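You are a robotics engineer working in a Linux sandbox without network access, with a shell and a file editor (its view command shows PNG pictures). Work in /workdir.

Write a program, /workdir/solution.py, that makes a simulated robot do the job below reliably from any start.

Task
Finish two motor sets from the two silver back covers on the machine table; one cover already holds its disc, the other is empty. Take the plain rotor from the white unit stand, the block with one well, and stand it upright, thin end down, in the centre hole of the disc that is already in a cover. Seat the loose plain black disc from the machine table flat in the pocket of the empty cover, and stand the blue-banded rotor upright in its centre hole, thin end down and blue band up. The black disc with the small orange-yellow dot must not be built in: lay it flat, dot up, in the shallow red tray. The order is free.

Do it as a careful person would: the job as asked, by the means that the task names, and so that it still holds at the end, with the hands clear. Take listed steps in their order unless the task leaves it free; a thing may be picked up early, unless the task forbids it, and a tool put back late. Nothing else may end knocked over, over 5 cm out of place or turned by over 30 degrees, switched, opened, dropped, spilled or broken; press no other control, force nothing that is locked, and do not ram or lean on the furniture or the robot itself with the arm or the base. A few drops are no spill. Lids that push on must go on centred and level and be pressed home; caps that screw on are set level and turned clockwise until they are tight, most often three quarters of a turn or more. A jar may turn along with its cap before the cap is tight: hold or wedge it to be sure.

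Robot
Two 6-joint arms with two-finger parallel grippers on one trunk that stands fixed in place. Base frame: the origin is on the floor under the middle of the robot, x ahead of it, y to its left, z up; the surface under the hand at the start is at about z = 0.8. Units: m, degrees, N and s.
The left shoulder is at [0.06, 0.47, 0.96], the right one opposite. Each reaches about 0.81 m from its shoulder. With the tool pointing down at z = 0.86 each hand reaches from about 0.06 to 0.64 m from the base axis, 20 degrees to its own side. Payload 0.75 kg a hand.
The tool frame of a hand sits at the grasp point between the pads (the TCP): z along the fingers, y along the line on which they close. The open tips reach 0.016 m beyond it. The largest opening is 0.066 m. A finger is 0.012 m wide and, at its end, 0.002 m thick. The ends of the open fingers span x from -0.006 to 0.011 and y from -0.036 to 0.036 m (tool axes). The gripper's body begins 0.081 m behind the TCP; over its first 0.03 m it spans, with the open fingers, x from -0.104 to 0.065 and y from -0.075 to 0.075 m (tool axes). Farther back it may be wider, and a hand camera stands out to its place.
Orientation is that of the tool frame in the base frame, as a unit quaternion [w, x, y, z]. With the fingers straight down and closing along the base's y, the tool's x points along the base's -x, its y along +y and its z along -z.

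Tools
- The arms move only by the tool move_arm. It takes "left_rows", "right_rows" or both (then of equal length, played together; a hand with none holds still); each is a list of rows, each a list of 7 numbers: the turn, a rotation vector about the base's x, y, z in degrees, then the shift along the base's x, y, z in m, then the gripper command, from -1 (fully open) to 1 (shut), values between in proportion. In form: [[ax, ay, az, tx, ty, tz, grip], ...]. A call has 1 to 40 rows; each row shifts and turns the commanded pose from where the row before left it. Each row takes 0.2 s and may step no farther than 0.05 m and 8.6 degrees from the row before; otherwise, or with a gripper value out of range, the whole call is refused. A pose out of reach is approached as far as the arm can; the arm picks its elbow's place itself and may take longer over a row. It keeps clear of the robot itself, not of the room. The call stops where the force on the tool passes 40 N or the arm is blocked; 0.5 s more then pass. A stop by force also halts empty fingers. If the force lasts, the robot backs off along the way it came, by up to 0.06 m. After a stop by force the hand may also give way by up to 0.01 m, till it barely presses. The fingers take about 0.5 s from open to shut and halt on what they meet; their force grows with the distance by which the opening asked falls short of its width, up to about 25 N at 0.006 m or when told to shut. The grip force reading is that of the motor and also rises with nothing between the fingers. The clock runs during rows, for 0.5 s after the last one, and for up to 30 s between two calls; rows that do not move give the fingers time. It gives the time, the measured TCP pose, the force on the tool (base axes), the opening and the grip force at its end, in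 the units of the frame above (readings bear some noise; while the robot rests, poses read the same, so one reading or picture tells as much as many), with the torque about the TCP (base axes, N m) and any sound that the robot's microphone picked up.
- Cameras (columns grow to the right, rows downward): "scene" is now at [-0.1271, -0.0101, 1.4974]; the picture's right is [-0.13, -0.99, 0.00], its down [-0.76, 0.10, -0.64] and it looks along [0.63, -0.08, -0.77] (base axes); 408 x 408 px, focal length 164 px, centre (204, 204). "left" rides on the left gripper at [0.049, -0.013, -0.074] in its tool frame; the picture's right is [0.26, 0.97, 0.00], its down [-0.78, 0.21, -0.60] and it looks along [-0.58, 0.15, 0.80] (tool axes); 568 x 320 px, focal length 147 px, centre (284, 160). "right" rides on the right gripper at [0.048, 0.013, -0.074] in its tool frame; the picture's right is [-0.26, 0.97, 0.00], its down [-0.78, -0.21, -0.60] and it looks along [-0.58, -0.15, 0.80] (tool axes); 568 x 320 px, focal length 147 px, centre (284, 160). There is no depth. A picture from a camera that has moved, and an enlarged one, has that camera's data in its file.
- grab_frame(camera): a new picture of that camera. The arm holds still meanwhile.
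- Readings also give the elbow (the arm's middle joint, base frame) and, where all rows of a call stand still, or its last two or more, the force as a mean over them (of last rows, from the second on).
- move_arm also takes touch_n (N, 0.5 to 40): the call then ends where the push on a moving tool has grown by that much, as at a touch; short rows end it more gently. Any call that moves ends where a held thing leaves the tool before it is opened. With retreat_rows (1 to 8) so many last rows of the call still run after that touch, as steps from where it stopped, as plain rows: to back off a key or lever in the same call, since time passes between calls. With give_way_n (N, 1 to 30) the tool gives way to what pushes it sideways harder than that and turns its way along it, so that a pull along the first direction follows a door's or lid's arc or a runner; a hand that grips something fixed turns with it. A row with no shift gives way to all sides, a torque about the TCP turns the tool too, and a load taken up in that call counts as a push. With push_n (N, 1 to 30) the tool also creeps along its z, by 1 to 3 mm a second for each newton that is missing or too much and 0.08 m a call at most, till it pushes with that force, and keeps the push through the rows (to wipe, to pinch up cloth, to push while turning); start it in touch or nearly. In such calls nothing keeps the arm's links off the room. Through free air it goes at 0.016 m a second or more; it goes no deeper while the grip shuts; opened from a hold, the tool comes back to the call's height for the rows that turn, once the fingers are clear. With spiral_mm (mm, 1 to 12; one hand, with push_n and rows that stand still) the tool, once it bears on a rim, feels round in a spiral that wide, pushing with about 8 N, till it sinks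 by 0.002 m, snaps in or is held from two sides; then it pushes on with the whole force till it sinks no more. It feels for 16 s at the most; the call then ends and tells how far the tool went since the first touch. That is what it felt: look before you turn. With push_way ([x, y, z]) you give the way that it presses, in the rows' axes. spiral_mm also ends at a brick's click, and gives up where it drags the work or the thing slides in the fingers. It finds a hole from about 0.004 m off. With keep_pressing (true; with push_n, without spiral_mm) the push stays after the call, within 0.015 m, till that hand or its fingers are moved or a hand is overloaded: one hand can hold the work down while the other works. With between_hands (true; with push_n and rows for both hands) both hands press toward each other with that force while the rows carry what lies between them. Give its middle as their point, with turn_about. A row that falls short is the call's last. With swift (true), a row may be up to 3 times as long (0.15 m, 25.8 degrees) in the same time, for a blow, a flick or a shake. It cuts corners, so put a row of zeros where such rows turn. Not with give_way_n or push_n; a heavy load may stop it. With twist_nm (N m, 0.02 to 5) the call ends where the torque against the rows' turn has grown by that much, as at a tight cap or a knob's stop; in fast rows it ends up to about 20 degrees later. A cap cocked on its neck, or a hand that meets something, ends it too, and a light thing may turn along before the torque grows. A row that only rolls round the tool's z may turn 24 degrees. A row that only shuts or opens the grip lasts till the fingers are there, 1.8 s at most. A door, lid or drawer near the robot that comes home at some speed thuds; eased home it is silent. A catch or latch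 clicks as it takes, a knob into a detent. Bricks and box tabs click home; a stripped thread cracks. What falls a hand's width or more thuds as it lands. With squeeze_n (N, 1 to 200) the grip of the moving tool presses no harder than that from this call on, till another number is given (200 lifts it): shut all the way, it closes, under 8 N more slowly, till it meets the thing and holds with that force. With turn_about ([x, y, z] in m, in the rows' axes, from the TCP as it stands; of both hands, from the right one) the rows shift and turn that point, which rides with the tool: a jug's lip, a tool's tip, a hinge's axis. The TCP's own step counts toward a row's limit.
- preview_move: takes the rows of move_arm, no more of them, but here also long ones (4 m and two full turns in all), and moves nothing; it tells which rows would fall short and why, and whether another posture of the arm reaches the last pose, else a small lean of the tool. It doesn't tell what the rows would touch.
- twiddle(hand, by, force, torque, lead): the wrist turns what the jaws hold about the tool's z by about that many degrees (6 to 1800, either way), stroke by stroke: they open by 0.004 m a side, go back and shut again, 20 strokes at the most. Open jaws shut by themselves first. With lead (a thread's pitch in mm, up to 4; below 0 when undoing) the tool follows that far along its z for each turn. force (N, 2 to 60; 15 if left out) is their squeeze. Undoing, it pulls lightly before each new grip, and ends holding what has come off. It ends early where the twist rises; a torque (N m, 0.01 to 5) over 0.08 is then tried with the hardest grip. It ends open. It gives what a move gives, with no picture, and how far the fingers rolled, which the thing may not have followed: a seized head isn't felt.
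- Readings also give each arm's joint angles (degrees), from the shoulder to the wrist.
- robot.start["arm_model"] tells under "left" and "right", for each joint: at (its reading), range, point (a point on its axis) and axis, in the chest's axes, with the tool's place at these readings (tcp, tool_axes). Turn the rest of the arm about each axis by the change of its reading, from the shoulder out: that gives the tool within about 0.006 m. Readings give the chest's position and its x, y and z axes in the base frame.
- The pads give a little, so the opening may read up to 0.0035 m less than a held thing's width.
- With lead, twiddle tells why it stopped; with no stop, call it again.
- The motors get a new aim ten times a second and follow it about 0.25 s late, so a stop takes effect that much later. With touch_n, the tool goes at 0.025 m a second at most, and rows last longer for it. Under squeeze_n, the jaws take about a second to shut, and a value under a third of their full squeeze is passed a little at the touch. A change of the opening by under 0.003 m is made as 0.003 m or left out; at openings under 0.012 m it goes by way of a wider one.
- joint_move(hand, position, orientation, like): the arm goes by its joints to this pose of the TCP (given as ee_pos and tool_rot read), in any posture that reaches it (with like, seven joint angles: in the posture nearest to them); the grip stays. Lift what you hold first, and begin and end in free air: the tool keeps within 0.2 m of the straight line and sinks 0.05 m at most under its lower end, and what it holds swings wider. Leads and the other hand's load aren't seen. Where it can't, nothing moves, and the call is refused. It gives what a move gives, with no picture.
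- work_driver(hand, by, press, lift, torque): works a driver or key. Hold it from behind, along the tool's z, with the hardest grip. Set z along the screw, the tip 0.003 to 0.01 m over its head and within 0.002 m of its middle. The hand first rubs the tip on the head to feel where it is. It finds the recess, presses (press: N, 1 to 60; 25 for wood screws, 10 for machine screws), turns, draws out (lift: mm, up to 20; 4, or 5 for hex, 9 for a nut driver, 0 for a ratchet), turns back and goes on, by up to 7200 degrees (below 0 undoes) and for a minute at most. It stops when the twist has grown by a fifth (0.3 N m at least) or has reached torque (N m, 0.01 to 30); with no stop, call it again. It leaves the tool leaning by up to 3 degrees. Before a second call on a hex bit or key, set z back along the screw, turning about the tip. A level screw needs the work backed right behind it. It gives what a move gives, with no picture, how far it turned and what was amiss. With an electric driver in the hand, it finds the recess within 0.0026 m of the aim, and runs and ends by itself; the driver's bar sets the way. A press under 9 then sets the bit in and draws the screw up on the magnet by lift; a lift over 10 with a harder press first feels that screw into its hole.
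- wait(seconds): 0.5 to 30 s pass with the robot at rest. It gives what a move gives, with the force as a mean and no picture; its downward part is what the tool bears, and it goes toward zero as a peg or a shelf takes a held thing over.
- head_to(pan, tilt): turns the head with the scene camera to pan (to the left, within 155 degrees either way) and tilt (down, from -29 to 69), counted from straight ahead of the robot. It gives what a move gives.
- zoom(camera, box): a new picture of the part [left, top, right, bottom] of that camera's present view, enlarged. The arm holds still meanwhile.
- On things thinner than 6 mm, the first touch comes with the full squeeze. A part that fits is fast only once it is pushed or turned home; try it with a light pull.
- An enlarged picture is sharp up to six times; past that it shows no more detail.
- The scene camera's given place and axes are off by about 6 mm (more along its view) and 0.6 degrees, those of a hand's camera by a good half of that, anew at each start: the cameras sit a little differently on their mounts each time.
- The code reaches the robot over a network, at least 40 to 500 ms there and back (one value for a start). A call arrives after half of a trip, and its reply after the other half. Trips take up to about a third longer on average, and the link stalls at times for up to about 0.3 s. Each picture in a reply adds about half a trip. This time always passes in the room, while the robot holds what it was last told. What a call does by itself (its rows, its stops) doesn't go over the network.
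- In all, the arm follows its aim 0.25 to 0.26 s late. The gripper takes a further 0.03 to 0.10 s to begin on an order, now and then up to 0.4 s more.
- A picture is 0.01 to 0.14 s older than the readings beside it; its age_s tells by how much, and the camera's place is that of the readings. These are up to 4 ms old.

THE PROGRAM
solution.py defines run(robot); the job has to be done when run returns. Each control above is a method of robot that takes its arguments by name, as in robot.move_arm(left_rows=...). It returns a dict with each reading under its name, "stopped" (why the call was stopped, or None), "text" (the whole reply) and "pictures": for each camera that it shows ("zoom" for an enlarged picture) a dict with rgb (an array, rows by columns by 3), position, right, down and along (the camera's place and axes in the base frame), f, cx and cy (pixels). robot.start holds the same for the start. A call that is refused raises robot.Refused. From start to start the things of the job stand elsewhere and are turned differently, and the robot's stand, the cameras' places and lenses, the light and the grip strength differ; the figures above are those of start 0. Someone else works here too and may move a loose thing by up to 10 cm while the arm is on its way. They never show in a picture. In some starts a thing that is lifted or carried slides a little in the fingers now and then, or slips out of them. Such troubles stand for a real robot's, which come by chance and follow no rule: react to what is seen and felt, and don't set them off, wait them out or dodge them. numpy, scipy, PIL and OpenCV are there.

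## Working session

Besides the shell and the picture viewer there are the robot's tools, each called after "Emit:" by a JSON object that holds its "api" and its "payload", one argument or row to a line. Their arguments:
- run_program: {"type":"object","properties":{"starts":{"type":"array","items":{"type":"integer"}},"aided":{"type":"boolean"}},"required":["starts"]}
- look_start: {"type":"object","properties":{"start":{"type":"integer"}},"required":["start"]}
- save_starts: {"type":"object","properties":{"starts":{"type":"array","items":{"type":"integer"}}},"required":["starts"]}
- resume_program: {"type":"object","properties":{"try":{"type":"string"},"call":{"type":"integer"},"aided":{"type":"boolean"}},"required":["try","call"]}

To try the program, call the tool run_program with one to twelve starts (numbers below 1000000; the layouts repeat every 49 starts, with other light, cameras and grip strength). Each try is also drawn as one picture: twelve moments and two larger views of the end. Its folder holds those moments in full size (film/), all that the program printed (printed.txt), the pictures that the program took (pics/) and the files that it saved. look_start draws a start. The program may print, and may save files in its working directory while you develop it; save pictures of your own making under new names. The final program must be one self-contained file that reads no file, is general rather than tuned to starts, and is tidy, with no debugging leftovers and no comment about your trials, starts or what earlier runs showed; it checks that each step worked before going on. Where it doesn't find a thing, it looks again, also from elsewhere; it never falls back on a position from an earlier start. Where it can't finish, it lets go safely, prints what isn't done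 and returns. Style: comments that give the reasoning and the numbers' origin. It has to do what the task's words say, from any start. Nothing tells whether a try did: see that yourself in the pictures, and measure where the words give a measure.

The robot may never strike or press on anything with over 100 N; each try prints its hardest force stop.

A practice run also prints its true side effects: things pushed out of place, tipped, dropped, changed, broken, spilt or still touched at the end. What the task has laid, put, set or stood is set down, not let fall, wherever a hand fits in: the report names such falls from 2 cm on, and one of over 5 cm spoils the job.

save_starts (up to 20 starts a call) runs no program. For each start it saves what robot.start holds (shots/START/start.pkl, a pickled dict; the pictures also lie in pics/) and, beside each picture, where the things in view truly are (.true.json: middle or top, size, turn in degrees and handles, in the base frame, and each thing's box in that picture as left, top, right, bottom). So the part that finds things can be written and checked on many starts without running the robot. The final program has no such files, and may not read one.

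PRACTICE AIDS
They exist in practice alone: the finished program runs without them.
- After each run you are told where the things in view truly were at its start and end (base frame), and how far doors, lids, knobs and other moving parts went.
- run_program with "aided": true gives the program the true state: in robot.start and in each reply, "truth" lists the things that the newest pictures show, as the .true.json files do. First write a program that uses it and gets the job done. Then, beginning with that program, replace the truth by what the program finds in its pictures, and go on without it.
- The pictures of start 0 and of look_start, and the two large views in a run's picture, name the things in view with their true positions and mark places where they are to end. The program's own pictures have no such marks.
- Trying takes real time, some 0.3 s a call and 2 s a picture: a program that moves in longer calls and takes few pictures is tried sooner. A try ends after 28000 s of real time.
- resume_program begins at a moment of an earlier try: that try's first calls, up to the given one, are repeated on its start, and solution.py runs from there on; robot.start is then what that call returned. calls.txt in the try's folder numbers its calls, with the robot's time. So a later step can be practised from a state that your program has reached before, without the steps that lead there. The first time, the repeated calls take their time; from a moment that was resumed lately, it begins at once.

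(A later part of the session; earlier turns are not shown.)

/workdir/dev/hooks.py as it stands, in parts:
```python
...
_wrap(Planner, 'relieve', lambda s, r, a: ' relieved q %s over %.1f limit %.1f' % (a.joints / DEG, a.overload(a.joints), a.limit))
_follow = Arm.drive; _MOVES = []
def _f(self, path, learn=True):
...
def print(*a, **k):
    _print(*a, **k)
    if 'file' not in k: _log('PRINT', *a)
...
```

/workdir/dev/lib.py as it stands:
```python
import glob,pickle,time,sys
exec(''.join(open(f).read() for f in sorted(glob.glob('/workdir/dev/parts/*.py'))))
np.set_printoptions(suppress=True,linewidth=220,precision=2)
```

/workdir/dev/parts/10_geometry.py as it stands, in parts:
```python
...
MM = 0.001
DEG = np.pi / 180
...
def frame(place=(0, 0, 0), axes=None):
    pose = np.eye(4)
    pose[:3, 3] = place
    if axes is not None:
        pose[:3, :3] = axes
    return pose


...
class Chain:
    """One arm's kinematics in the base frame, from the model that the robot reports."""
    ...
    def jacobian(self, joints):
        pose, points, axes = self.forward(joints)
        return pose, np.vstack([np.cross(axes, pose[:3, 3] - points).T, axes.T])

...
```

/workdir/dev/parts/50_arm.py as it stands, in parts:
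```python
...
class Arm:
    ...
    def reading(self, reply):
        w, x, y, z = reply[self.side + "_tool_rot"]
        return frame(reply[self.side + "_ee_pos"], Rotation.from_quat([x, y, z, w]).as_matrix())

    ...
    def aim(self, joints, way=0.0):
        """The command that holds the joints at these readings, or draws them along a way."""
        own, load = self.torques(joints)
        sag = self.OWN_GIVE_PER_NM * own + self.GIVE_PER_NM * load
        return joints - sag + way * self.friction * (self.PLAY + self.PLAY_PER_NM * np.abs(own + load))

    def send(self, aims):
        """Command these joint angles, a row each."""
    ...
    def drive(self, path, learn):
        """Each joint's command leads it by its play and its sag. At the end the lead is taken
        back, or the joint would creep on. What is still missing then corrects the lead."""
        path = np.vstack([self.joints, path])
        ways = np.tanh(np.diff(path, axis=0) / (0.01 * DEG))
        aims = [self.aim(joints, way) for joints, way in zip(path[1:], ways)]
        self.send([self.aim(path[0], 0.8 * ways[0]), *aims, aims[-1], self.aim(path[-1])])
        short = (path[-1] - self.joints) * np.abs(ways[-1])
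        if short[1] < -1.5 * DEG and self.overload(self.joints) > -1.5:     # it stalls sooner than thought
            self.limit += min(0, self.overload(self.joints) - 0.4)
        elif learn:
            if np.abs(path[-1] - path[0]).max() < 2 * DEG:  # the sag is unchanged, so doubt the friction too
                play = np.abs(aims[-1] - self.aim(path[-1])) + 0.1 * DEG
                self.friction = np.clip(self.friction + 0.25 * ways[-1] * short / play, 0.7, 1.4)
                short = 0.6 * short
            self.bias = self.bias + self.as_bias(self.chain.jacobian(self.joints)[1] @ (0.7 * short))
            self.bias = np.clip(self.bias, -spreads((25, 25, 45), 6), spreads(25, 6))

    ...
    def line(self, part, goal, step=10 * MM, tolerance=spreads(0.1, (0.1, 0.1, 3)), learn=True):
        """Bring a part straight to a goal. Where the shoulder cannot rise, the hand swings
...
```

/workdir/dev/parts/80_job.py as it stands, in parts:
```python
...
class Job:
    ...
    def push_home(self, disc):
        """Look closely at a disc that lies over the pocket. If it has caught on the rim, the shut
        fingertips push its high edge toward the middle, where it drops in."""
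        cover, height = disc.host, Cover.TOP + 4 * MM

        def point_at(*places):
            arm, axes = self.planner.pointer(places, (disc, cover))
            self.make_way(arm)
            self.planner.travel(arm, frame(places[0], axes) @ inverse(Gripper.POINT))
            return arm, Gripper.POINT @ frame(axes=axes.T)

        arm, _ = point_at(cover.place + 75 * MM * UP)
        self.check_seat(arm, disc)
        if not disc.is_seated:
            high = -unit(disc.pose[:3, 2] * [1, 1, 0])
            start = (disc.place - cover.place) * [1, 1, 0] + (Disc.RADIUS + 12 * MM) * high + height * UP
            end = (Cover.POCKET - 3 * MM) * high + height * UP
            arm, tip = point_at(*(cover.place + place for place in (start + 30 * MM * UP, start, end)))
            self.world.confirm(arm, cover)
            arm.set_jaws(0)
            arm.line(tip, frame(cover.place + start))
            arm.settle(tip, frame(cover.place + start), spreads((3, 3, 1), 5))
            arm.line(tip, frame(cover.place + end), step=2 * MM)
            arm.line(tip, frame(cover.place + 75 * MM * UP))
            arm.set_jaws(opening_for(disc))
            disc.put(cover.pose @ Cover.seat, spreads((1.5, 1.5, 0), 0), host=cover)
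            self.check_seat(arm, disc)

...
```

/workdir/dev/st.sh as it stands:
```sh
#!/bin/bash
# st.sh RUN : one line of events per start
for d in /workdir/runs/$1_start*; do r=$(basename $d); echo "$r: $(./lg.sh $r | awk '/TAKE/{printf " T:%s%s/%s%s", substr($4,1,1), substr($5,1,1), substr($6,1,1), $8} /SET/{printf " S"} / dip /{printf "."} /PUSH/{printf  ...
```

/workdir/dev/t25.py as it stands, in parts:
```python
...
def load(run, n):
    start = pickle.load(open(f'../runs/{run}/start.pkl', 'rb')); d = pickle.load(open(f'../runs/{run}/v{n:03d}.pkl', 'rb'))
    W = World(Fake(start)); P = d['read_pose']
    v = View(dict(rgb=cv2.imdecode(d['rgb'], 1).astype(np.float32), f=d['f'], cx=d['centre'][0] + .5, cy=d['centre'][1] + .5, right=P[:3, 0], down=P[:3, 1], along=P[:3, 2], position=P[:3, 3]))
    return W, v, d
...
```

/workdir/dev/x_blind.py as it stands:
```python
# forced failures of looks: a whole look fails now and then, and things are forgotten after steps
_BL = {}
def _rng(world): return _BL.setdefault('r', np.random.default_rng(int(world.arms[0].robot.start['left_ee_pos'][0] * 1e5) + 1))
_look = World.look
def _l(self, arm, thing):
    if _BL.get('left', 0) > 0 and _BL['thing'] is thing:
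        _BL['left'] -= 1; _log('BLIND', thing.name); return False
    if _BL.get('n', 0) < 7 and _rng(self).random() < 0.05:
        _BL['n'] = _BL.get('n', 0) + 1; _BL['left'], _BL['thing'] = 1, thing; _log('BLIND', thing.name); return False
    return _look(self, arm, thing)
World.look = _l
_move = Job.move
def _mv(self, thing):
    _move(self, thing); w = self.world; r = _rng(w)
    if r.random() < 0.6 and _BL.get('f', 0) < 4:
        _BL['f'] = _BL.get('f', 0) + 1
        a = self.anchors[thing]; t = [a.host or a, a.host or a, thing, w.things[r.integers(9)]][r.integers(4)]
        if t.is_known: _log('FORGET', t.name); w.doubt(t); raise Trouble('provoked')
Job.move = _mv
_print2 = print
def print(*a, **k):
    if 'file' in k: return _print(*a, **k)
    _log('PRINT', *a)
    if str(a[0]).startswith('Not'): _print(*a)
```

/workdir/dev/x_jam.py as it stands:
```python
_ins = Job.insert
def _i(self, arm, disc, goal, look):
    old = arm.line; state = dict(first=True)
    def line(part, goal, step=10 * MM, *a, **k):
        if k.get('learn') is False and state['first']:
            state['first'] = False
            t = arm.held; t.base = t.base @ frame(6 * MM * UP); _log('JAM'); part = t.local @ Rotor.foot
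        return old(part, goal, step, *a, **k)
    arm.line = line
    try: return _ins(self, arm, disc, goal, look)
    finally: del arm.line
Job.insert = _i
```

```bash
cd /workdir/dev; ./st.sh 039; for s in 50 65 77; do echo == $s; ./lg.sh 039_start$s | grep -E "PRINT|TAKE|SET|DRAG|ASIDE" ; done; cat lg.sh
```

```text
039_start36:  | T:pr/l50 S.. F:pr ! | T:pd/r5 S b:s b:dd. F:pd ! | T:dd/r25 b:dd S. T:br/r60 b:br b:br ! | T:br/r65 S b:s.. |
039_start50:  | T:pr/l45 b:pr b:pr INHAND ! S b:fc b:fc ! miss:filled S... | T:pd/r5 S... T:dd/r35 S b:t b:t ! miss:tray miss:tray ASIDE ! miss:tray S ! S ! S. | T:br/r55 Sd b:br b:br INHAND ! S.. |
039_start56:  | T:pr/l50 b:pr b:pr ! | T:pr/l45 S b:pr b:pr INHAND ! S b:s.. | T:pd/r15 ! | T:pd/r15 S b:s. F:pd ! | T:dd/r35 b:dd b:dd ! | T:dd/r35 S.. F:bd ! | T:br/r60 Sd.. |
039_start65:  | T:pr/l45 S.. F:dd ! | T:pd/r5 b:ec S b:ec. F:ec ! | T:dd/r35 S ! S ! S ! S ! S b:dd b:dd ! ASIDE ! ASIDE | T:dd/r35 S.. T:br/r55 Sd.. F:br ! |
039_start72:  | T:pr/l45 b:fc b:pr b:pr ! | T:pr/l40 S b:dd.. F:fc ! | T:pd/r15 b:dd b:pd b:pd ! | T:pd/r15 S... b:ec T:dd/r35 b:ec b:dd b:dd ! | T:dd/r35 S. F:t ! | T:br/r55 Sd... F:fc ! |
039_start75:  | T:pr/l45 S.... F:t ! | T:pd/r5 S.. T:dd/r35 b:dd b:dd ! | T:dd/r35 S. T:br/r55 Sd b:br b:br INHAND ! S.. |
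039_start76:  | T:pr/l45 S.. T:pd/r5 S b:pd b:pd ! S b:pd b:pd ! S. | T:dd/r15 b:dd b:dd ! | T:dd/r25 S. b:dd b:dd ! | T:br/r60 Sd... F:ec ! |
039_start77:  | T:pr/l45 b:fc S b:fc INHAND ! S.. | T:pd/r15 b:pd b:pd ! | T:pd/r15 S b:s.. b:pd ! | PUSH b:pd ! | T:dd/l15 ASIDE ! ! | T:dd/l5 b:dd b:dd ! | T:dd/l15 ! | PUSH F:pd ! | T:br/r65 Sd.. T:dd/r35 b:dd b:dd ! | T:dd/r45 S. |
== 50
 9.7 c11 TAKE plain rotor left lean 45
 61.2 c24 PRINT the left camera does not show the plain rotor where it should be
 75.0 c25 SET plain rotor
 90.5 c30 PRINT the left camera does not show the filled cover where it should be
 90.5 c50 SET plain rotor
 142.4 c80 TAKE plain disc right lean 5
 167.8 c93 SET plain disc
 196.6 c113 TAKE dotted disc right lean 35
 220.2 c126 SET dotted disc
 233.6 c130 PRINT the right camera does not show the tray where it should be
 233.6 c150 ASIDE dotted disc None
 249.7 c151 PRINT the right arm stopped: stopped in row 3 (right hand): the force on the tool passed its limit at 40 N (the readings are from after the stop); the command
 249.7 c171 SET dotted disc
 270.0 c177 PRINT the right arm stopped: stopped in row 4 (right hand): the force on the tool passed its limit at 40 N (the readings are from after the stop); the command
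 270.0 c177 SET dotted disc
 276.0 c180 PRINT the right arm stopped: stopped in row 9 (right hand): the force on the tool passed its limit at 40 N (the readings are from after the stop); the command
 276.0 c180 SET dotted disc
 307.7 c202 TAKE blue rotor right lean 55
 333.2 c214 SET blue rotor
 333.2 c214 DRAG [-30 -0 -0]
 341.9 c219 PRINT the right camera does not show the blue rotor where it should be
 341.9 c219 SET blue rotor
== 65
 12.7 c13 TAKE plain rotor left lean 45
 63.4 c25 SET plain rotor
 111.6 c57 PRINT provoked
 119.5 c67 TAKE plain disc right lean 5
 147.7 c80 SET plain disc
 172.8 c97 PRINT provoked
 181.9 c107 TAKE dotted disc right lean 35
 210.5 c119 SET dotted disc
 217.5 c122 PRINT the right arm stopped: stopped in row 4 (right hand): the force on the tool passed its limit at 40 N (the readings are from after the stop); the command
 217.5 c122 SET dotted disc
 219.9 c124 PRINT the right arm stopped: stopped in row 4 (right hand): the force on the tool passed its limit at 40 N (the readings are from after the stop); the command
 219.9 c124 SET dotted disc
 222.5 c126 PRINT the right arm stopped: stopped in row 4 (right hand): the force on the tool passed its limit at 40 N (the readings are from after the stop); the command
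 222.5 c126 SET dotted disc
 226.4 c128 PRINT the right arm stopped: stopped in row 11 (right hand): the force on the tool passed its limit at 40 N (the readings are from after the stop); the comman
 226.4 c128 SET dotted disc
 226.4 c128 PRINT the right camera does not show the dotted disc where it should be
 226.4 c128 ASIDE dotted disc None
 229.0 c129 PRINT the right arm stopped: stopped in row 8 (right hand): the force on the tool passed its limit at 40 N (the readings are from after the stop); the command
 229.0 c129 ASIDE dotted disc None
 254.2 c147 TAKE dotted disc right lean 35
 281.1 c158 SET dotted disc
 305.9 c170 TAKE blue rotor right lean 55
 326.3 c181 SET blue rotor
 326.3 c181 DRAG [-75 -0 -0]
 366.2 c203 PRINT provoked
== 77
 13.0 c20 TAKE plain rotor left lean 45
 74.5 c32 SET plain rotor
 93.9 c46 PRINT the left camera does not show the plain rotor where it should be
 107.7 c47 SET plain rotor
 141.9 c84 TAKE plain disc right lean 15
 167.1 c90 PRINT the right camera does not show the plain disc where it should be
 176.7 c108 TAKE plain disc right lean 15
 213.6 c122 SET plain disc
 241.6 c138 PRINT the plain disc does not show in the pocket
 270.3 c157 PRINT the plain disc does not show in the pocket
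 278.6 c174 TAKE dotted disc left lean 15
 318.5 c188 ASIDE dotted disc [[0 0 1]
 323.1 c189 PRINT the left arm stopped: stopped in row 12 (left hand): the held thing left the tool; the commanded pose is now the measured one
 323.1 c189 PRINT the dotted disc is not in the fingers, which read 0 mm
 331.3 c207 TAKE dotted disc left lean 5
 355.0 c209 PRINT the left camera does not show the dotted disc where it should be
 361.8 c226 TAKE dotted disc left lean 15
 390.9 c234 PRINT the left camera does not show the dotted disc where it should be
 422.9 c256 PRINT provoked
 432.8 c273 TAKE blue rotor right lean 65
 469.4 c285 SET blue rotor
 469.4 c285 DRAG [-90 -0 -0]
 518.3 c311 TAKE dotted disc right lean 35
 542.7 c318 PRINT the right camera does not show the dotted disc where it should be
 554.0 c336 TAKE dotted disc right lean 45
 603.4 c354 SET dotted disc
#!/bin/bash
# lg.sh RUN_startS [from] [to]
cat /workdir/runs/$1/log.txt | sed 's/  */ /g; s/\[ /[/g; s/ \]/]/g; s/blue-banded/blue/; s/ true \[[^]]*\]//; s/\.\([] ]\)/\1/g; s/ [0-9.]*s$//' | cut -c1-170 | sed -n "${2:-1},${3:-\$}p"
```

```bash
cd /workdir/dev; ./lg.sh 039_start65 | grep -n "" | sed -n '/SET dotted/,/TAKE dotted/p' | head -60; python3 - <<'E'
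import pickle, numpy as np
np.set_printoptions(suppress=True, linewidth=200, precision=1)
for r,a,b in (('039_start65',119,131),('039_start50',126,183)):
    M=pickle.load(open(f'/workdir/runs/{r}/moves.pkl','rb'))
    for m in M:
        if a<=m['call']<=b: print(m['call'],m['side'],len(m['path']),np.degrees(m['path'][0]),'->',np.degrees(m['path'][-1]),np.degrees(m['after']),m['F'])
E
sed -n 119,130p /workdir/runs/039_start65/calls.txt | cut -c1-400
```

```text
157: 210.5 c119 SET dotted disc
158: 214.8 c120 line miss [0.3 1.6 8.4 0.6 -0.1] F [-9 -26 -4] over -0.2
159: 214.8 c121 v068 right dotted disc HELD ok f565 sup 0.82 n 78 sur 0.1 err [1.3 2.3 -0.1] tilt 0.8/1
160: 214.8 c121 relieved q [70.8 59.3 36.4 -15.6 56.6 35.2] over -0.2 limit 10.7
161: 217.5 c122 PRINT the right arm stopped: stopped in row 4 (right hand): the force on the tool passed its limit at 40 N (the readings are from after the stop); the command
162: 217.5 c122 SET dotted disc
163: 217.5 c123 v069 right dotted disc HELD ok f566 sup 0.81 n 77 sur 0.1 err [0.6 2.1 -0.1] tilt 2.2/2
164: 217.5 c123 relieved q [70.8 57.9 36.2 -15.5 57 35.3] over -0.3 limit 10.7
165: 219.9 c124 PRINT the right arm stopped: stopped in row 4 (right hand): the force on the tool passed its limit at 40 N (the readings are from after the stop); the command
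166: 219.9 c124 SET dotted disc
167: 219.9 c125 v070 right dotted disc HELD ok f566 sup 0.89 n 84 sur 0.1 err [1.4 2.5 -0.2] tilt 3.3/3
168: 219.9 c125 relieved q [70.8 56.7 36.4 -15.7 56.8 35.4] over -0.3 limit 10.7
169: 222.5 c126 PRINT the right arm stopped: stopped in row 4 (right hand): the force on the tool passed its limit at 40 N (the readings are from after the stop); the command
170: 222.5 c126 SET dotted disc
171: 222.5 c127 v071 right dotted disc HELD ok f566 sup 0.80 n 76 sur 0.0 err [0.7 2.4 0.1] tilt 5.5/5
172: 222.5 c127 relieved q [70.8 54.3 36.8 -15.7 56.6 35.5] over -0.4 limit 10.7
173: 226.4 c128 PRINT the right arm stopped: stopped in row 11 (right hand): the force on the tool passed its limit at 40 N (the readings are from after the stop); the comman
174: 226.4 c128 SET dotted disc
175: 226.4 c128 BLIND dotted disc
176: 226.4 c128 BLIND dotted disc
177: 226.4 c128 PRINT the right camera does not show the dotted disc where it should be
178: 226.4 c128 ASIDE dotted disc None
179: 226.4 c128 relieved q [70.8 53.9 36.4 -15.7 57.5 35.5] over -0.4 limit 10.7
180: 229.0 c129 PRINT the right arm stopped: stopped in row 8 (right hand): the force on the tool passed its limit at 40 N (the readings are from after the stop); the command
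181: 229.0 c129 ASIDE dotted disc None
182: 229.0 c129 relieved q [70.8 53.8 35.8 -15.6 58 35.6] over -0.4 limit 10.7
183: 234.2 c131 travel right to [364.8 116.5 854.6] miss [-0.6 0.4 -3.9 -0.1 -0.1 0.2] q [67 54 50 -23.6 53.7 50.9] zero [1.9 0.1 -0.1 -3.8 -2.6 0.2]
184: 234.2 c132 v072 right stand ok f511 sup 1.00 n 43 sur 1.2 err [3.1 5.4 0] tilt 0.3/0
185: 234.2 c132 v073 right dotted disc HELD ok f511 sup 1.00 n 70 sur 0.0 err [0.6 2.3 -0.1] tilt 0.2/0
186: 234.2 c133 v074 right empty cover ok f484 sup 0.89 n 31 sur 2.6 err [4 4 -0] tilt 0.0/0
187: 234.2 c133 v075 right plain disc ok f484 sup 1.00 n 13 sur 0.8 err [3.5 4 0.5] tilt 0.0/0
188: 237.9 c134 line miss [-0.1 -0.5 -3.1 -0.5 0.1] F [-5 -13 -5] over -0.6
189: 240.1 c135 line miss [1.3 1.4 4 0.3 -0.3] F [2 6 -2] over -0.6
190: 241.7 c136 jaws 66 -> 66.0
191: 245.4 c137 line miss [0.4 1 5.6 0.7 -0.3] F [4 9 1] over -1.6
192: 254.2 c138 travel right to [330 -440 1040] miss [0.6 0.5 -1.2 0.2 -0 -0.2] q [4.4 -16.3 111.2 4.1 87.6 6.1] zero [1.9 0.1 0 -3.9 -2.6 0.3]
193: 254.2 c138 fingers right True [0.6 1.9 -3.1 0 -0.1 -0]
194: 254.2 c138 fingers left True [-1.3 0.2 -1 0 0.1 -0.1]
195: 254.2 c147 v076 scene stand ok f1035 sup 0.80 n 77 sur 0.9 err [2.9 4.8 0] tilt 0.3/0
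196: 254.2 c147 v077 scene tray ok f1035 sup 1.00 n 78 sur 1.3 err [6.2 7.5 0.1] tilt 0.3/0
197: 254.2 c147 v078 scene filled cover ok f1035 sup 0.97 n 56 sur 0.5 err [0.9 3.9 -0.1] tilt 0.2/0
198: 254.2 c147 v079 scene empty cover ok f1035 sup 0.78 n 56 sur 0.4 err [4.1 4.3 -0] tilt 0.0/0
199: 254.2 c147 v080 scene dotted disc ok f1035 sup 1.00 n 104 sur 0.5 err [1.7 3.4 -0.1] tilt 0.0/0
200: 254.2 c147 v081 scene blue rotor ok f1035 sup 0.73 n 129 sur 0.5 err [4 4.7 -0] tilt 89.9/90
201: 254.2 c147 v082 scene plain rotor ok f1035 sup 0.76 n 81 sur 0.8 err [1.2 4.3 -0.3] tilt 0.1/0
202: 254.2 c147 STOCK done [1, 1, 0, 0]
203: 254.2 c147 TAKE dotted disc right lean 35
217: 281.1 c158 SET dotted disc
218: 285.7 c159 line miss [1.7 0.4 6.3 0.4 -0.4] F [-3 -4 -2] over -0.8
219: 285.7 c160 v089 right dotted disc HELD ok f589 sup 0.95 n 89 sur 0.3 err [1.3 2.7 0.4] tilt 0.6/1
220: 285.7 c160 relieved q [63.7 49.3 57.2 -14 44.1 30] over -0.8 limit 10.7
221: 293.7 c161 travel right to [686.7 -197.5 868.9] miss [-0.6 0.2 -4.2 -0.1 0.5 -0] q [26.1 57.4 40.4 -15.4 55.5 35.3] zero [1.9 0 0.1 -3.9 -2.7 0.4]
222: 293.7 c162 v090 right dotted disc HELD ok f590 sup 0.69 n 65 sur 0.3 err [5.3 4.1 1.9] tilt 0.9/1
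223: 293.7 c163 v091 right tray ok f216 sup 1.00 n 44 sur 1.8 err [4.4 5.6 0.2] tilt 0.3/0
224: 293.7 c163 v092 right dotted disc HELD ok f216 sup 0.75 n 69 sur 0.4 err [4.7 4.7 0.3] tilt 1.0/1
225: 297.0 c164 line miss [-1.5 -0.2 -3.5 -0.2 0.2] F [-13 -8 -6] over -0.4
226: 297.0 c165 v093 right tray ok f192 sup 1.00 n 40 sur 0.5 err [4.8 5.5 0.2] tilt 0.3/0
227: 297.0 c165 v094 right dotted disc HELD ok f192 sup 0.67 n 61 sur 0.4 err [4.8 5.1 0.4] tilt 0.4/1
228: 299.3 c166 dip miss [-2.9 0.5 3 -0.2 0.4] F [7 4 -4]
229: 300.9 c167 dip miss [-2.6 0.2 4.2 -0.2 0.4] F [-11 -5 -4]
120 right 12 [ 70.8  62.6  39.1 -17.2  51.7  37.7] -> [ 70.8  59.7  37.1 -15.7  56.2  35.3] [ 70.8  59.4  36.4 -15.6  56.6  35.2] [-8.9, -25.6, -3.8]
130 right 6 [ 70.8  53.8  35.8 -15.6  58.   35.6] -> [ 70.8  53.8  35.8 -15.6  58.   35.6] [ 70.8  53.8  36.  -15.9  57.6  35.7] [-7.5, -22.2, -8.2]
131 right 7 [ 70.8  53.8  36.  -15.9  57.6  35.7] -> [ 66.9  53.8  49.6 -23.3  54.4  50.6] [ 67.   54.   50.  -23.6  53.7  50.9] [0.8, 0.8, -3.7]
127 right 12 [ 72.2  43.1  76.8 -39.   45.7  80.7] -> [ 72.3  39.3  75.4 -36.   49.9  76.6] [ 72.3  39.1  75.1 -36.1  49.9  76.5] [-2.0, -5.3, -3.1]
129 right 33 [ 72.3  39.1  75.2 -36.1  50.   76.5] -> [ 20.5  59.   35.8 -12.9  53.4  27.3] [ 20.6  59.4  37.6 -13.1  52.7  27.5] [36.1, 13.8, -4.0]
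173 right 5 [ 20.4  58.   38.7 -12.8  52.4  27.4] -> [20.8 60.  34.5 -2.9 50.6  8.7] [21.  61.4 34.  -3.3 50.7  9. ] [17.3, 6.4, -2.3]
179 right 6 [21.  60.8 33.5 -3.1 51.   9. ] -> [21.  60.8 29.5  0.9 66.   9. ] [21.  60.8 31.3  0.7 64.7  8.7] [-3.9, -1.0, -7.4]
182 right 8 [20.9 54.7 29.4  0.8 65.7  8.7] -> [20.9 54.5 29.4  0.8 65.7  8.7] [20.9 54.5 28.8  0.7 65.9  8.7] [-21.4, -7.8, -7.6]
183 right 8 [20.9 54.5 28.8  0.7 65.9  8.7] -> [ 21.1  54.5  44.8 -14.7  49.3  29.4] [ 21.1  54.5  44.7 -14.9  49.2  29.5] [-22.5, -8.2, -4.8]
119 210.8 s zoom
120 214.8 s move_arm
121 215.1 s zoom
122 217.5 s move_arm
123 217.8 s zoom
124 219.9 s move_arm
125 220.2 s zoom
126 222.5 s move_arm
127 222.8 s zoom
128 226.4 s move_arm
129 229.0 s move_arm
130 231.6 s move_arm
```

```bash
cd /workdir/dev; grep -l "force on the tool passed" ../runs/03[1-7]_*/printed.txt; ls -d ../runs/03[1-7]_* | wc -l; cat > t56.py <<'E'
import pickle, numpy as np
from lib import *
np.set_printoptions(suppress=True, linewidth=200, precision=1)
st=pickle.load(open('/workdir/runs/039_start65/start.pkl','rb'))
ch=Chain(st,'right')
for e in (28,32,36,40,46,52):
    q=np.radians([70.8,59.3,e,-15.6,56.6,35.2]); J=ch.jacobian(q)[1]
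    Ji=np.linalg.inv(J.T)[:3]
    out=[]
    for ws,we,ww in ((1,-1,0),(1,0,0),(1,.3,0),(1,.6,0),(1,1,0),(0,1,0),(.6,1,0),(0,0,1)):
        out.append(np.linalg.norm(Ji@np.array([0,4*ws,2*we,0,0.3*ww,0])))
    print(e,np.array(out))
# what the readings say about residual torques
import glob
T=[]
for f in glob.glob('/workdir/runs/03[1-9]_*/moves.pkl'):
    for m in pickle.load(open(f,'rb')):
        if m['after'][2]<np.radians(46): T.append((np.degrees(m['after'][2]),np.linalg.norm(m['F']),*m['way'][1:3],m['mass']))
T=np.array(T); print(len(T))
for ws in (-1,0,1):
    for we in (-1,0,1):
        k=(np.round(T[:,2])==ws)&(np.round(T[:,3])==we)
        if k.any(): print(ws,we,k.sum(),'elbow',T[k,0].mean().round(),'F',np.percentile(T[k,1],[50,90,100]))
E
python3 t56.py
```

```text
../runs/032_start36/printed.txt
../runs/032_start52/printed.txt
../runs/033_start50/printed.txt
../runs/034_start56/printed.txt
47
28 [90.3 45.3 31.9 18.9  6.7 45.2 18.8  3.3]
32 [73.1 36.8 26.1 15.8  6.7 36.6 15.4  2.7]
36 [61.6 31.2 22.3 13.8  6.8 30.8 13.1  2.3]
40 [53.3 27.2 19.5 12.4  6.8 26.6 11.5  2. ]
46 [44.5 22.9 16.7 11.   6.9 22.1  9.9  1.7]
52 [38.3 20.  14.8 10.2  7.  18.9  8.8  1.5]
210
-1 -1 31 elbow 41.0 F [15.4 25.  27.4]
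-1 0 11 elbow 39.0 F [18.4 27.6 28. ]
-1 1 6 elbow 38.0 F [ 9.6 17.7 24.8]
0 -1 9 elbow 40.0 F [17.  26.8 27.5]
0 0 2 elbow 39.0 F [13.3 22.5 24.8]
0 1 31 elbow 40.0 F [13.4 24.4 28.5]
1 -1 24 elbow 40.0 F [16.7 22.  26.1]
1 0 55 elbow 40.0 F [13.4 26.8 38.9]
1 1 41 elbow 42.0 F [10.9 20.4 30.1]
```

```bash
cd /workdir/dev; for r in 032_start36 032_start52 033_start50 034_start56; do echo == $r; ./lg.sh $r | grep -B3 "force on the tool" | cut -c1-130; done; grep -n "learn" parts/*.py hooks.py x_*.py
```

```text
== 032_start36
 184.3 c101 v052 right dotted disc HELD ok f473 sup 1.00 n 93 sur 0.1 err [3.5 2.8 2.3] tilt 0.6/0
 184.3 c102 v053 right tray ok f188 sup 1.00 n 46 sur 2.0 err [2.6 2 0.1] tilt 0.1/0
 184.3 c102 v054 right dotted disc HELD ok f188 sup 1.00 n 90 sur 0.4 err [4 2.5 0.1] tilt 0.8/0
 186.7 c103 PRINT the right arm stopped: stopped in row 4 (right hand): the force on the tool passed its limit at 40 N (the readin
 186.7 c103 SET dotted disc
 186.7 c104 v055 right dotted disc HELD ok f473 sup 1.00 n 93 sur 0.0 err [4.3 2.3 -1.1] tilt 0.3/0
 186.7 c104 relieved q [15.7 57.5 35.6 0.4 72.6 4.7] over -0.5 limit 10.7
 188.7 c105 PRINT the right arm stopped: stopped in row 4 (right hand): the force on the tool passed its limit at 40 N (the readin
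== 032_start52
 150.7 c92 v041 right plain disc ok f189 sup 0.99 n 99 sur 1.1 err [3.7 1.1 0.4] tilt 0.1/0
 152.5 c93 edge miss [0.5 -0.6 5.7 0.1 -0.4] F [-3 0 21]
 154.0 c94 edge miss [0.5 -0.6 5.7 0.1 -0.4] F [-13 -10 21]
 155.2 c95 PRINT the right arm stopped: stopped in row 4 (right hand): the force on the tool passed its limit at 40 N (the reading
== 033_start50
 199.1 c100 v053 right dotted disc HELD ok f576 sup 0.68 n 64 sur 0.3 err [3.2 -6.6 -2.3] tilt 0.9/0
 199.1 c101 v054 right tray ok f209 sup 1.00 n 45 sur 1.8 err [2.3 -5.3 0] tilt 0.1/0
 199.1 c101 v055 right dotted disc HELD ok f209 sup 0.65 n 60 sur 1.1 err [3.2 -5.2 -0.9] tilt 0.8/0
 201.8 c102 PRINT the right arm stopped: stopped in row 3 (right hand): the force on the tool passed its limit at 40 N (the readin
 201.8 c102 SET dotted disc
 201.8 c103 v056 right dotted disc HELD ok f577 sup 0.70 n 66 sur 0.2 err [2.6 -3.9 0.1] tilt 1.6/1
 201.8 c103 relieved q [20.5 57.4 40.7 -13.2 51.8 27.6] over -0.3 limit 10.7
 203.9 c104 PRINT the right arm stopped: stopped in row 3 (right hand): the force on the tool passed its limit at 40 N (the readin
 203.9 c104 SET dotted disc
 203.9 c105 v057 right dotted disc HELD ok f578 sup 0.70 n 66 sur 0.1 err [2.5 -5.5 0.9] tilt 1.4/1
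 203.9 c105 relieved q [20.3 56 43.4 -14 50.4 27.9] over -0.4 limit 10.7
 206.3 c106 PRINT the right arm stopped: stopped in row 4 (right hand): the force on the tool passed its limit at 40 N (the readin
== 034_start56
 163.4 c102 line miss [0.7 1.8 5.1 0.5 -0.1] F [2 4 -2] over -0.2
 163.4 c103 v054 right dotted disc HELD ok f537 sup 0.86 n 79 sur 0.3 err [2.9 0 0.1] tilt 0.4/1
 163.4 c103 relieved q [64.8 58.6 38.1 -15.1 50.8 26.1] over -0.2 limit 10.7
 166.7 c104 PRINT the right arm stopped: stopped in row 10 (right hand): the force on the tool passed its limit at 40 N (the readi
 166.7 c104 SET dotted disc
 166.7 c105 v055 right dotted disc HELD ok f537 sup 0.87 n 80 sur 0.3 err [4.9 -1.9 0.3] tilt 6.3/6
 166.7 c105 relieved q [59.2 52.5 39.2 -13.2 49.6 23] over -0.4 limit 10.7
 169.8 c106 PRINT the right arm stopped: stopped in row 10 (right hand): the force on the tool passed its limit at 40 N (the readi
parts/50_arm.py:128:    def follow(self, path, learn=True):
parts/50_arm.py:140:            self.drive(np.vstack([path[1:first + 1], rising]), learn)
parts/50_arm.py:143:        self.drive(path[1:], learn)
parts/50_arm.py:145:    def drive(self, path, learn):
parts/50_arm.py:155:        elif learn:
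parts/50_arm.py:179:    def line(self, part, goal, step=10 * MM, tolerance=spreads(0.1, (0.1, 0.1, 3)), learn=True):
parts/50_arm.py:197:        self.follow(path[1:], learn)
parts/50_arm.py:207:            self.shift(shift, step=5 * MM, learn=False)
parts/50_arm.py:239:        self.follow([self.joints + np.eye(6)[1] * max(error[2] / jacobian[2, 1], 0.1 * DEG)], learn=False)
parts/80_job.py:266:            arm.line(*foot_to(-depth - 3 * MM), step=3 * MM, learn=False)
parts/80_job.py:289:        arm.line(thing.local, goal(-4 * MM), step=3 * MM, learn=False)
parts/80_job.py:297:            arm.shift((TABLE_Z - thing.lowest) * UP, step=3 * MM, learn=False)
hooks.py:65:def _f(self, path, learn=True):
hooks.py:67:    _follow(self, path, learn)
hooks.py:68:    _MOVES.append(dict(side=self.side, mass=self.held.shape.MASS if self.held else 0, path=full, way=way, aim=aim, after=self.joints.copy(), F=_STATE['last'][self.side + '_ft_force'], learn=learn, call=_STATE['calls']))
x_drop.py:12:    def follow(path, learn=True):
x_drop.py:13:        if state['relieving']: return old_follow(path, learn)
x_drop.py:14:        k = rng.integers(1, len(path) + 1); old_follow(path[:k], learn); _log('DROP', name, '%d/%d' % (k, len(path)), arm.held.place / MM, 'tilt %.0f' % (tilt_of(arm.held.pose) / DEG))
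x_jam.py:5:        if k.get('learn') is False and state['first']:
x_slide.py:16:        _done.add('b'); arm.shift(np.array([-0.05, -0.04, 0.0])); _drop(arm); arm.shift(np.array([0.012, 0.012, 0.0]), learn=False)
```

```bash
cd /workdir/dev; cp -r parts parts_039; python3 - <<'E'
from ed import sub
s=open('parts/50_arm.py').read()
a=s.index('    def follow(self, path, learn=True):'); b=s.index('        self.send([self.aim(path[0], 0.8')
new='''    def staggered(self, path):
        """Near the straight elbow, the friction of shoulder and elbow adds up to a force reading
        that stops the arm if they turn opposite ways. So the one that raises the hand goes first."""
        steps, result = np.diff(path, axis=0), [path[0]]
        opposed = (steps[:, 1] * steps[:, 2] < 0) & (np.minimum(path[:-1, 2], path[1:, 2]) < self.STRAIGHT)
        raising = opposed * np.where(steps[:, 1] < 0, 1, 2)
        for joint, rows in itertools.groupby(range(len(steps)), raising.__getitem__):
            stretch, first = path[1:][list(rows)], np.arange(6) == joint
            if joint:
                stretch = np.vstack([np.where(first, stretch, result[-1]), np.where(first, stretch[-1], stretch)])
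            result += list(stretch)
        return np.array(result)

    def follow(self, path, free=True):
        """Go through these joint readings; free means that the hand touches nothing.

        Each joint's command leads it by its play and its sag. At the end the lead is taken
        back, or the joint would creep on. What is still missing then corrects the lead.
        """
        path = np.vstack([self.joints, path])
        path = self.staggered(path) if free else path
        ways = np.tanh(np.diff(path, axis=0) / (0.01 * DEG))
        # Near the straight elbow, an idle one of the two leans the other's way, which cancels half the reading.
        leads, is_straight = ways.copy(), path[1:, 2:3] < self.STRAIGHT
        leads[:, [1, 2]] += 0.6 * is_straight * (1 - np.abs(ways[:, [1, 2]])) * ways[:, [2, 1]]
        aims = [self.aim(joints, lead) for joints, lead in zip(path[1:], leads)]
'''
s=s[:a]+new+s[b:]
s=s.replace('self.aim(path[0], 0.8 * ways[0])','self.aim(path[0], 0.8 * leads[0])').replace('learn=','free=').replace('elif learn:','elif free:').replace('path[1:], learn)','path[1:], free)')
open('parts/50_arm.py','w').write(s)
s=open('parts/80_job.py').read().replace('learn=','free=')
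s=s.replace("arm.line(tip, frame(cover.place + end), step=2 * MM)","arm.line(tip, frame(cover.place + end), step=2 * MM, free=False)")
open('parts/80_job.py','w').write(s)
for f in ('x_drop.py','x_jam.py','x_slide.py','hooks.py'):
    s=open(f).read().replace("learn=True","free=True").replace("learn=False","free=False").replace(", learn)",", free)").replace("get('learn')","get('free')").replace("learn=learn","learn=free").replace('Arm.drive','Arm.follow')
    open(f,'w').write(s)
E
sed -n 125,170p parts/50_arm.py; ./build.sh x_blind.py; ./lg.sh 032_start52 | grep -B14 -A6 "force on the tool" | cut -c1-150
```

```text
                self.take_over()
                raise Trouble(f"the {self.side} arm stopped: {reply['stopped']}")

    def staggered(self, path):
        """Near the straight elbow, the friction of shoulder and elbow adds up to a force reading
        that stops the arm if they turn opposite ways. So the one that raises the hand goes first."""
        steps, result = np.diff(path, axis=0), [path[0]]
        opposed = (steps[:, 1] * steps[:, 2] < 0) & (np.minimum(path[:-1, 2], path[1:, 2]) < self.STRAIGHT)
        raising = opposed * np.where(steps[:, 1] < 0, 1, 2)
        for joint, rows in itertools.groupby(range(len(steps)), raising.__getitem__):
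            stretch, first = path[1:][list(rows)], np.arange(6) == joint
            if joint:
                stretch = np.vstack([np.where(first, stretch, result[-1]), np.where(first, stretch[-1], stretch)])
            result += list(stretch)
        return np.array(result)

    def follow(self, path, free=True):
        """Go through these joint readings; free means that the hand touches nothing.

        Each joint's command leads it by its play and its sag. At the end the lead is taken
        back, or the joint would creep on. What is still missing then corrects the lead.
        """
        path = np.vstack([self.joints, path])
        path = self.staggered(path) if free else path
        ways = np.tanh(np.diff(path, axis=0) / (0.01 * DEG))
        # Near the straight elbow, an idle one of the two leans the other's way, which cancels half the reading.
        leads, is_straight = ways.copy(), path[1:, 2:3] < self.STRAIGHT
        leads[:, [1, 2]] += 0.6 * is_straight * (1 - np.abs(ways[:, [1, 2]])) * ways[:, [2, 1]]
        aims = [self.aim(joints, lead) for joints, lead in zip(path[1:], leads)]
        self.send([self.aim(path[0], 0.8 * leads[0]), *aims, aims[-1], self.aim(path[-1])])
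        short = (path[-1] - self.joints) * np.abs(ways[-1])
        if short[1] < -1.5 * DEG and self.overload(self.joints) > -1.5:     # it stalls sooner than thought
            self.limit += min(0, self.overload(self.joints) - 0.4)
        elif free:
            if np.abs(path[-1] - path[0]).max() < 2 * DEG:  # the sag is unchanged, so doubt the friction too
                play = np.abs(aims[-1] - self.aim(path[-1])) + 0.1 * DEG
                self.friction = np.clip(self.friction + 0.25 * ways[-1] * short / play, 0.7, 1.4)
                short = 0.6 * short
            self.bias = self.bias + self.as_bias(self.chain.jacobian(self.joints)[1] @ (0.7 * short))
            self.bias = np.clip(self.bias, -spreads((25, 25, 45), 6), spreads(25, 6))

    def miss(self, joints, part, goal):
        """What a part (a frame in the tool) lacks of a goal, as a twist, and its Jacobian.

        Discs and rotors are round, so a turn about the part's z does not count as a miss.
        """
 131.9 c81 TAKE plain disc right lean 15
 137.9 c82 jaws 66 -> 66.0
 143.3 c83 travel right to [346.9 -239.9 884.1] miss [-0.9 -0.5 1.1 -0.2 -0 0.2] q [44 7.7 118.7 -13.6 48.9 73.8] zero [1.9 -1 -0.2 -4 0 -2]
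 143.3 c84 fingers right False [0.7 -0.1 -0.8 -0 -0 -0.1]
 143.3 c85 v037 right plain disc ok f242 sup 1.00 n 104 sur 2.6 err [4.2 0.6 0.5] tilt 0.1/0
 143.3 c86 v038 right blue rotor ok f682 sup 0.67 n 128 sur 2.6 err [1.6 1.9 0] tilt 90.0/90
 143.3 c87 v039 right empty cover ok f591 sup 0.77 n 84 sur 0.9 err [2 1.6 -0.1] tilt 0.1/0
 147.1 c88 line miss [0 -0.9 0.4 0.1 -0.1] F [3 3 0] over -5.7
 147.1 c89 v040 right plain disc ok f200 sup 1.00 n 104 sur 1.5 err [3.3 1.1 0.4] tilt 0.1/0
 148.9 c90 edge miss [-0.3 0.3 0.6 0.4 -0.3] F [2 3 0]
 150.7 c91 line miss [0.7 -0.9 3.7 0 -0.3] F [-3 -1 8] over -5.7
 150.7 c92 v041 right plain disc ok f189 sup 0.99 n 99 sur 1.1 err [3.7 1.1 0.4] tilt 0.1/0
 152.5 c93 edge miss [0.5 -0.6 5.7 0.1 -0.4] F [-3 0 21]
 154.0 c94 edge miss [0.5 -0.6 5.7 0.1 -0.4] F [-13 -10 21]
 155.2 c95 PRINT the right arm stopped: stopped in row 4 (right hand): the force on the tool passed its limit at 40 N (the readings are from after the
 158.7 c96 line miss [0.3 -0.7 1.8 0.3 -0.3] F [-4 -4 -2] over -6.1
 164.2 c97 travel right to [330 -440 1040] miss [0 1.4 -1.4 0.1 -0 -0.2] q [4.1 -15.4 111.4 4.1 85.4 8.3] zero [2.4 -0.9 -0.1 -4 -0.5 -1.6]
 164.2 c98 fingers right False [4.8 -1.4 -2.6 0 0.1 -0]
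 164.2 c98 fingers left True [-1.8 -2.9 -0.7 0 0.2 -0]
 164.2 c107 v042 scene stand ok f1129 sup 0.80 n 64 sur 0.4 err [2.2 1 0] tilt 0.1/0
 164.2 c107 v043 scene tray ok f1129 sup 1.00 n 78 sur 1.5 err [3.1 1.4 0.1] tilt 0.3/0
```

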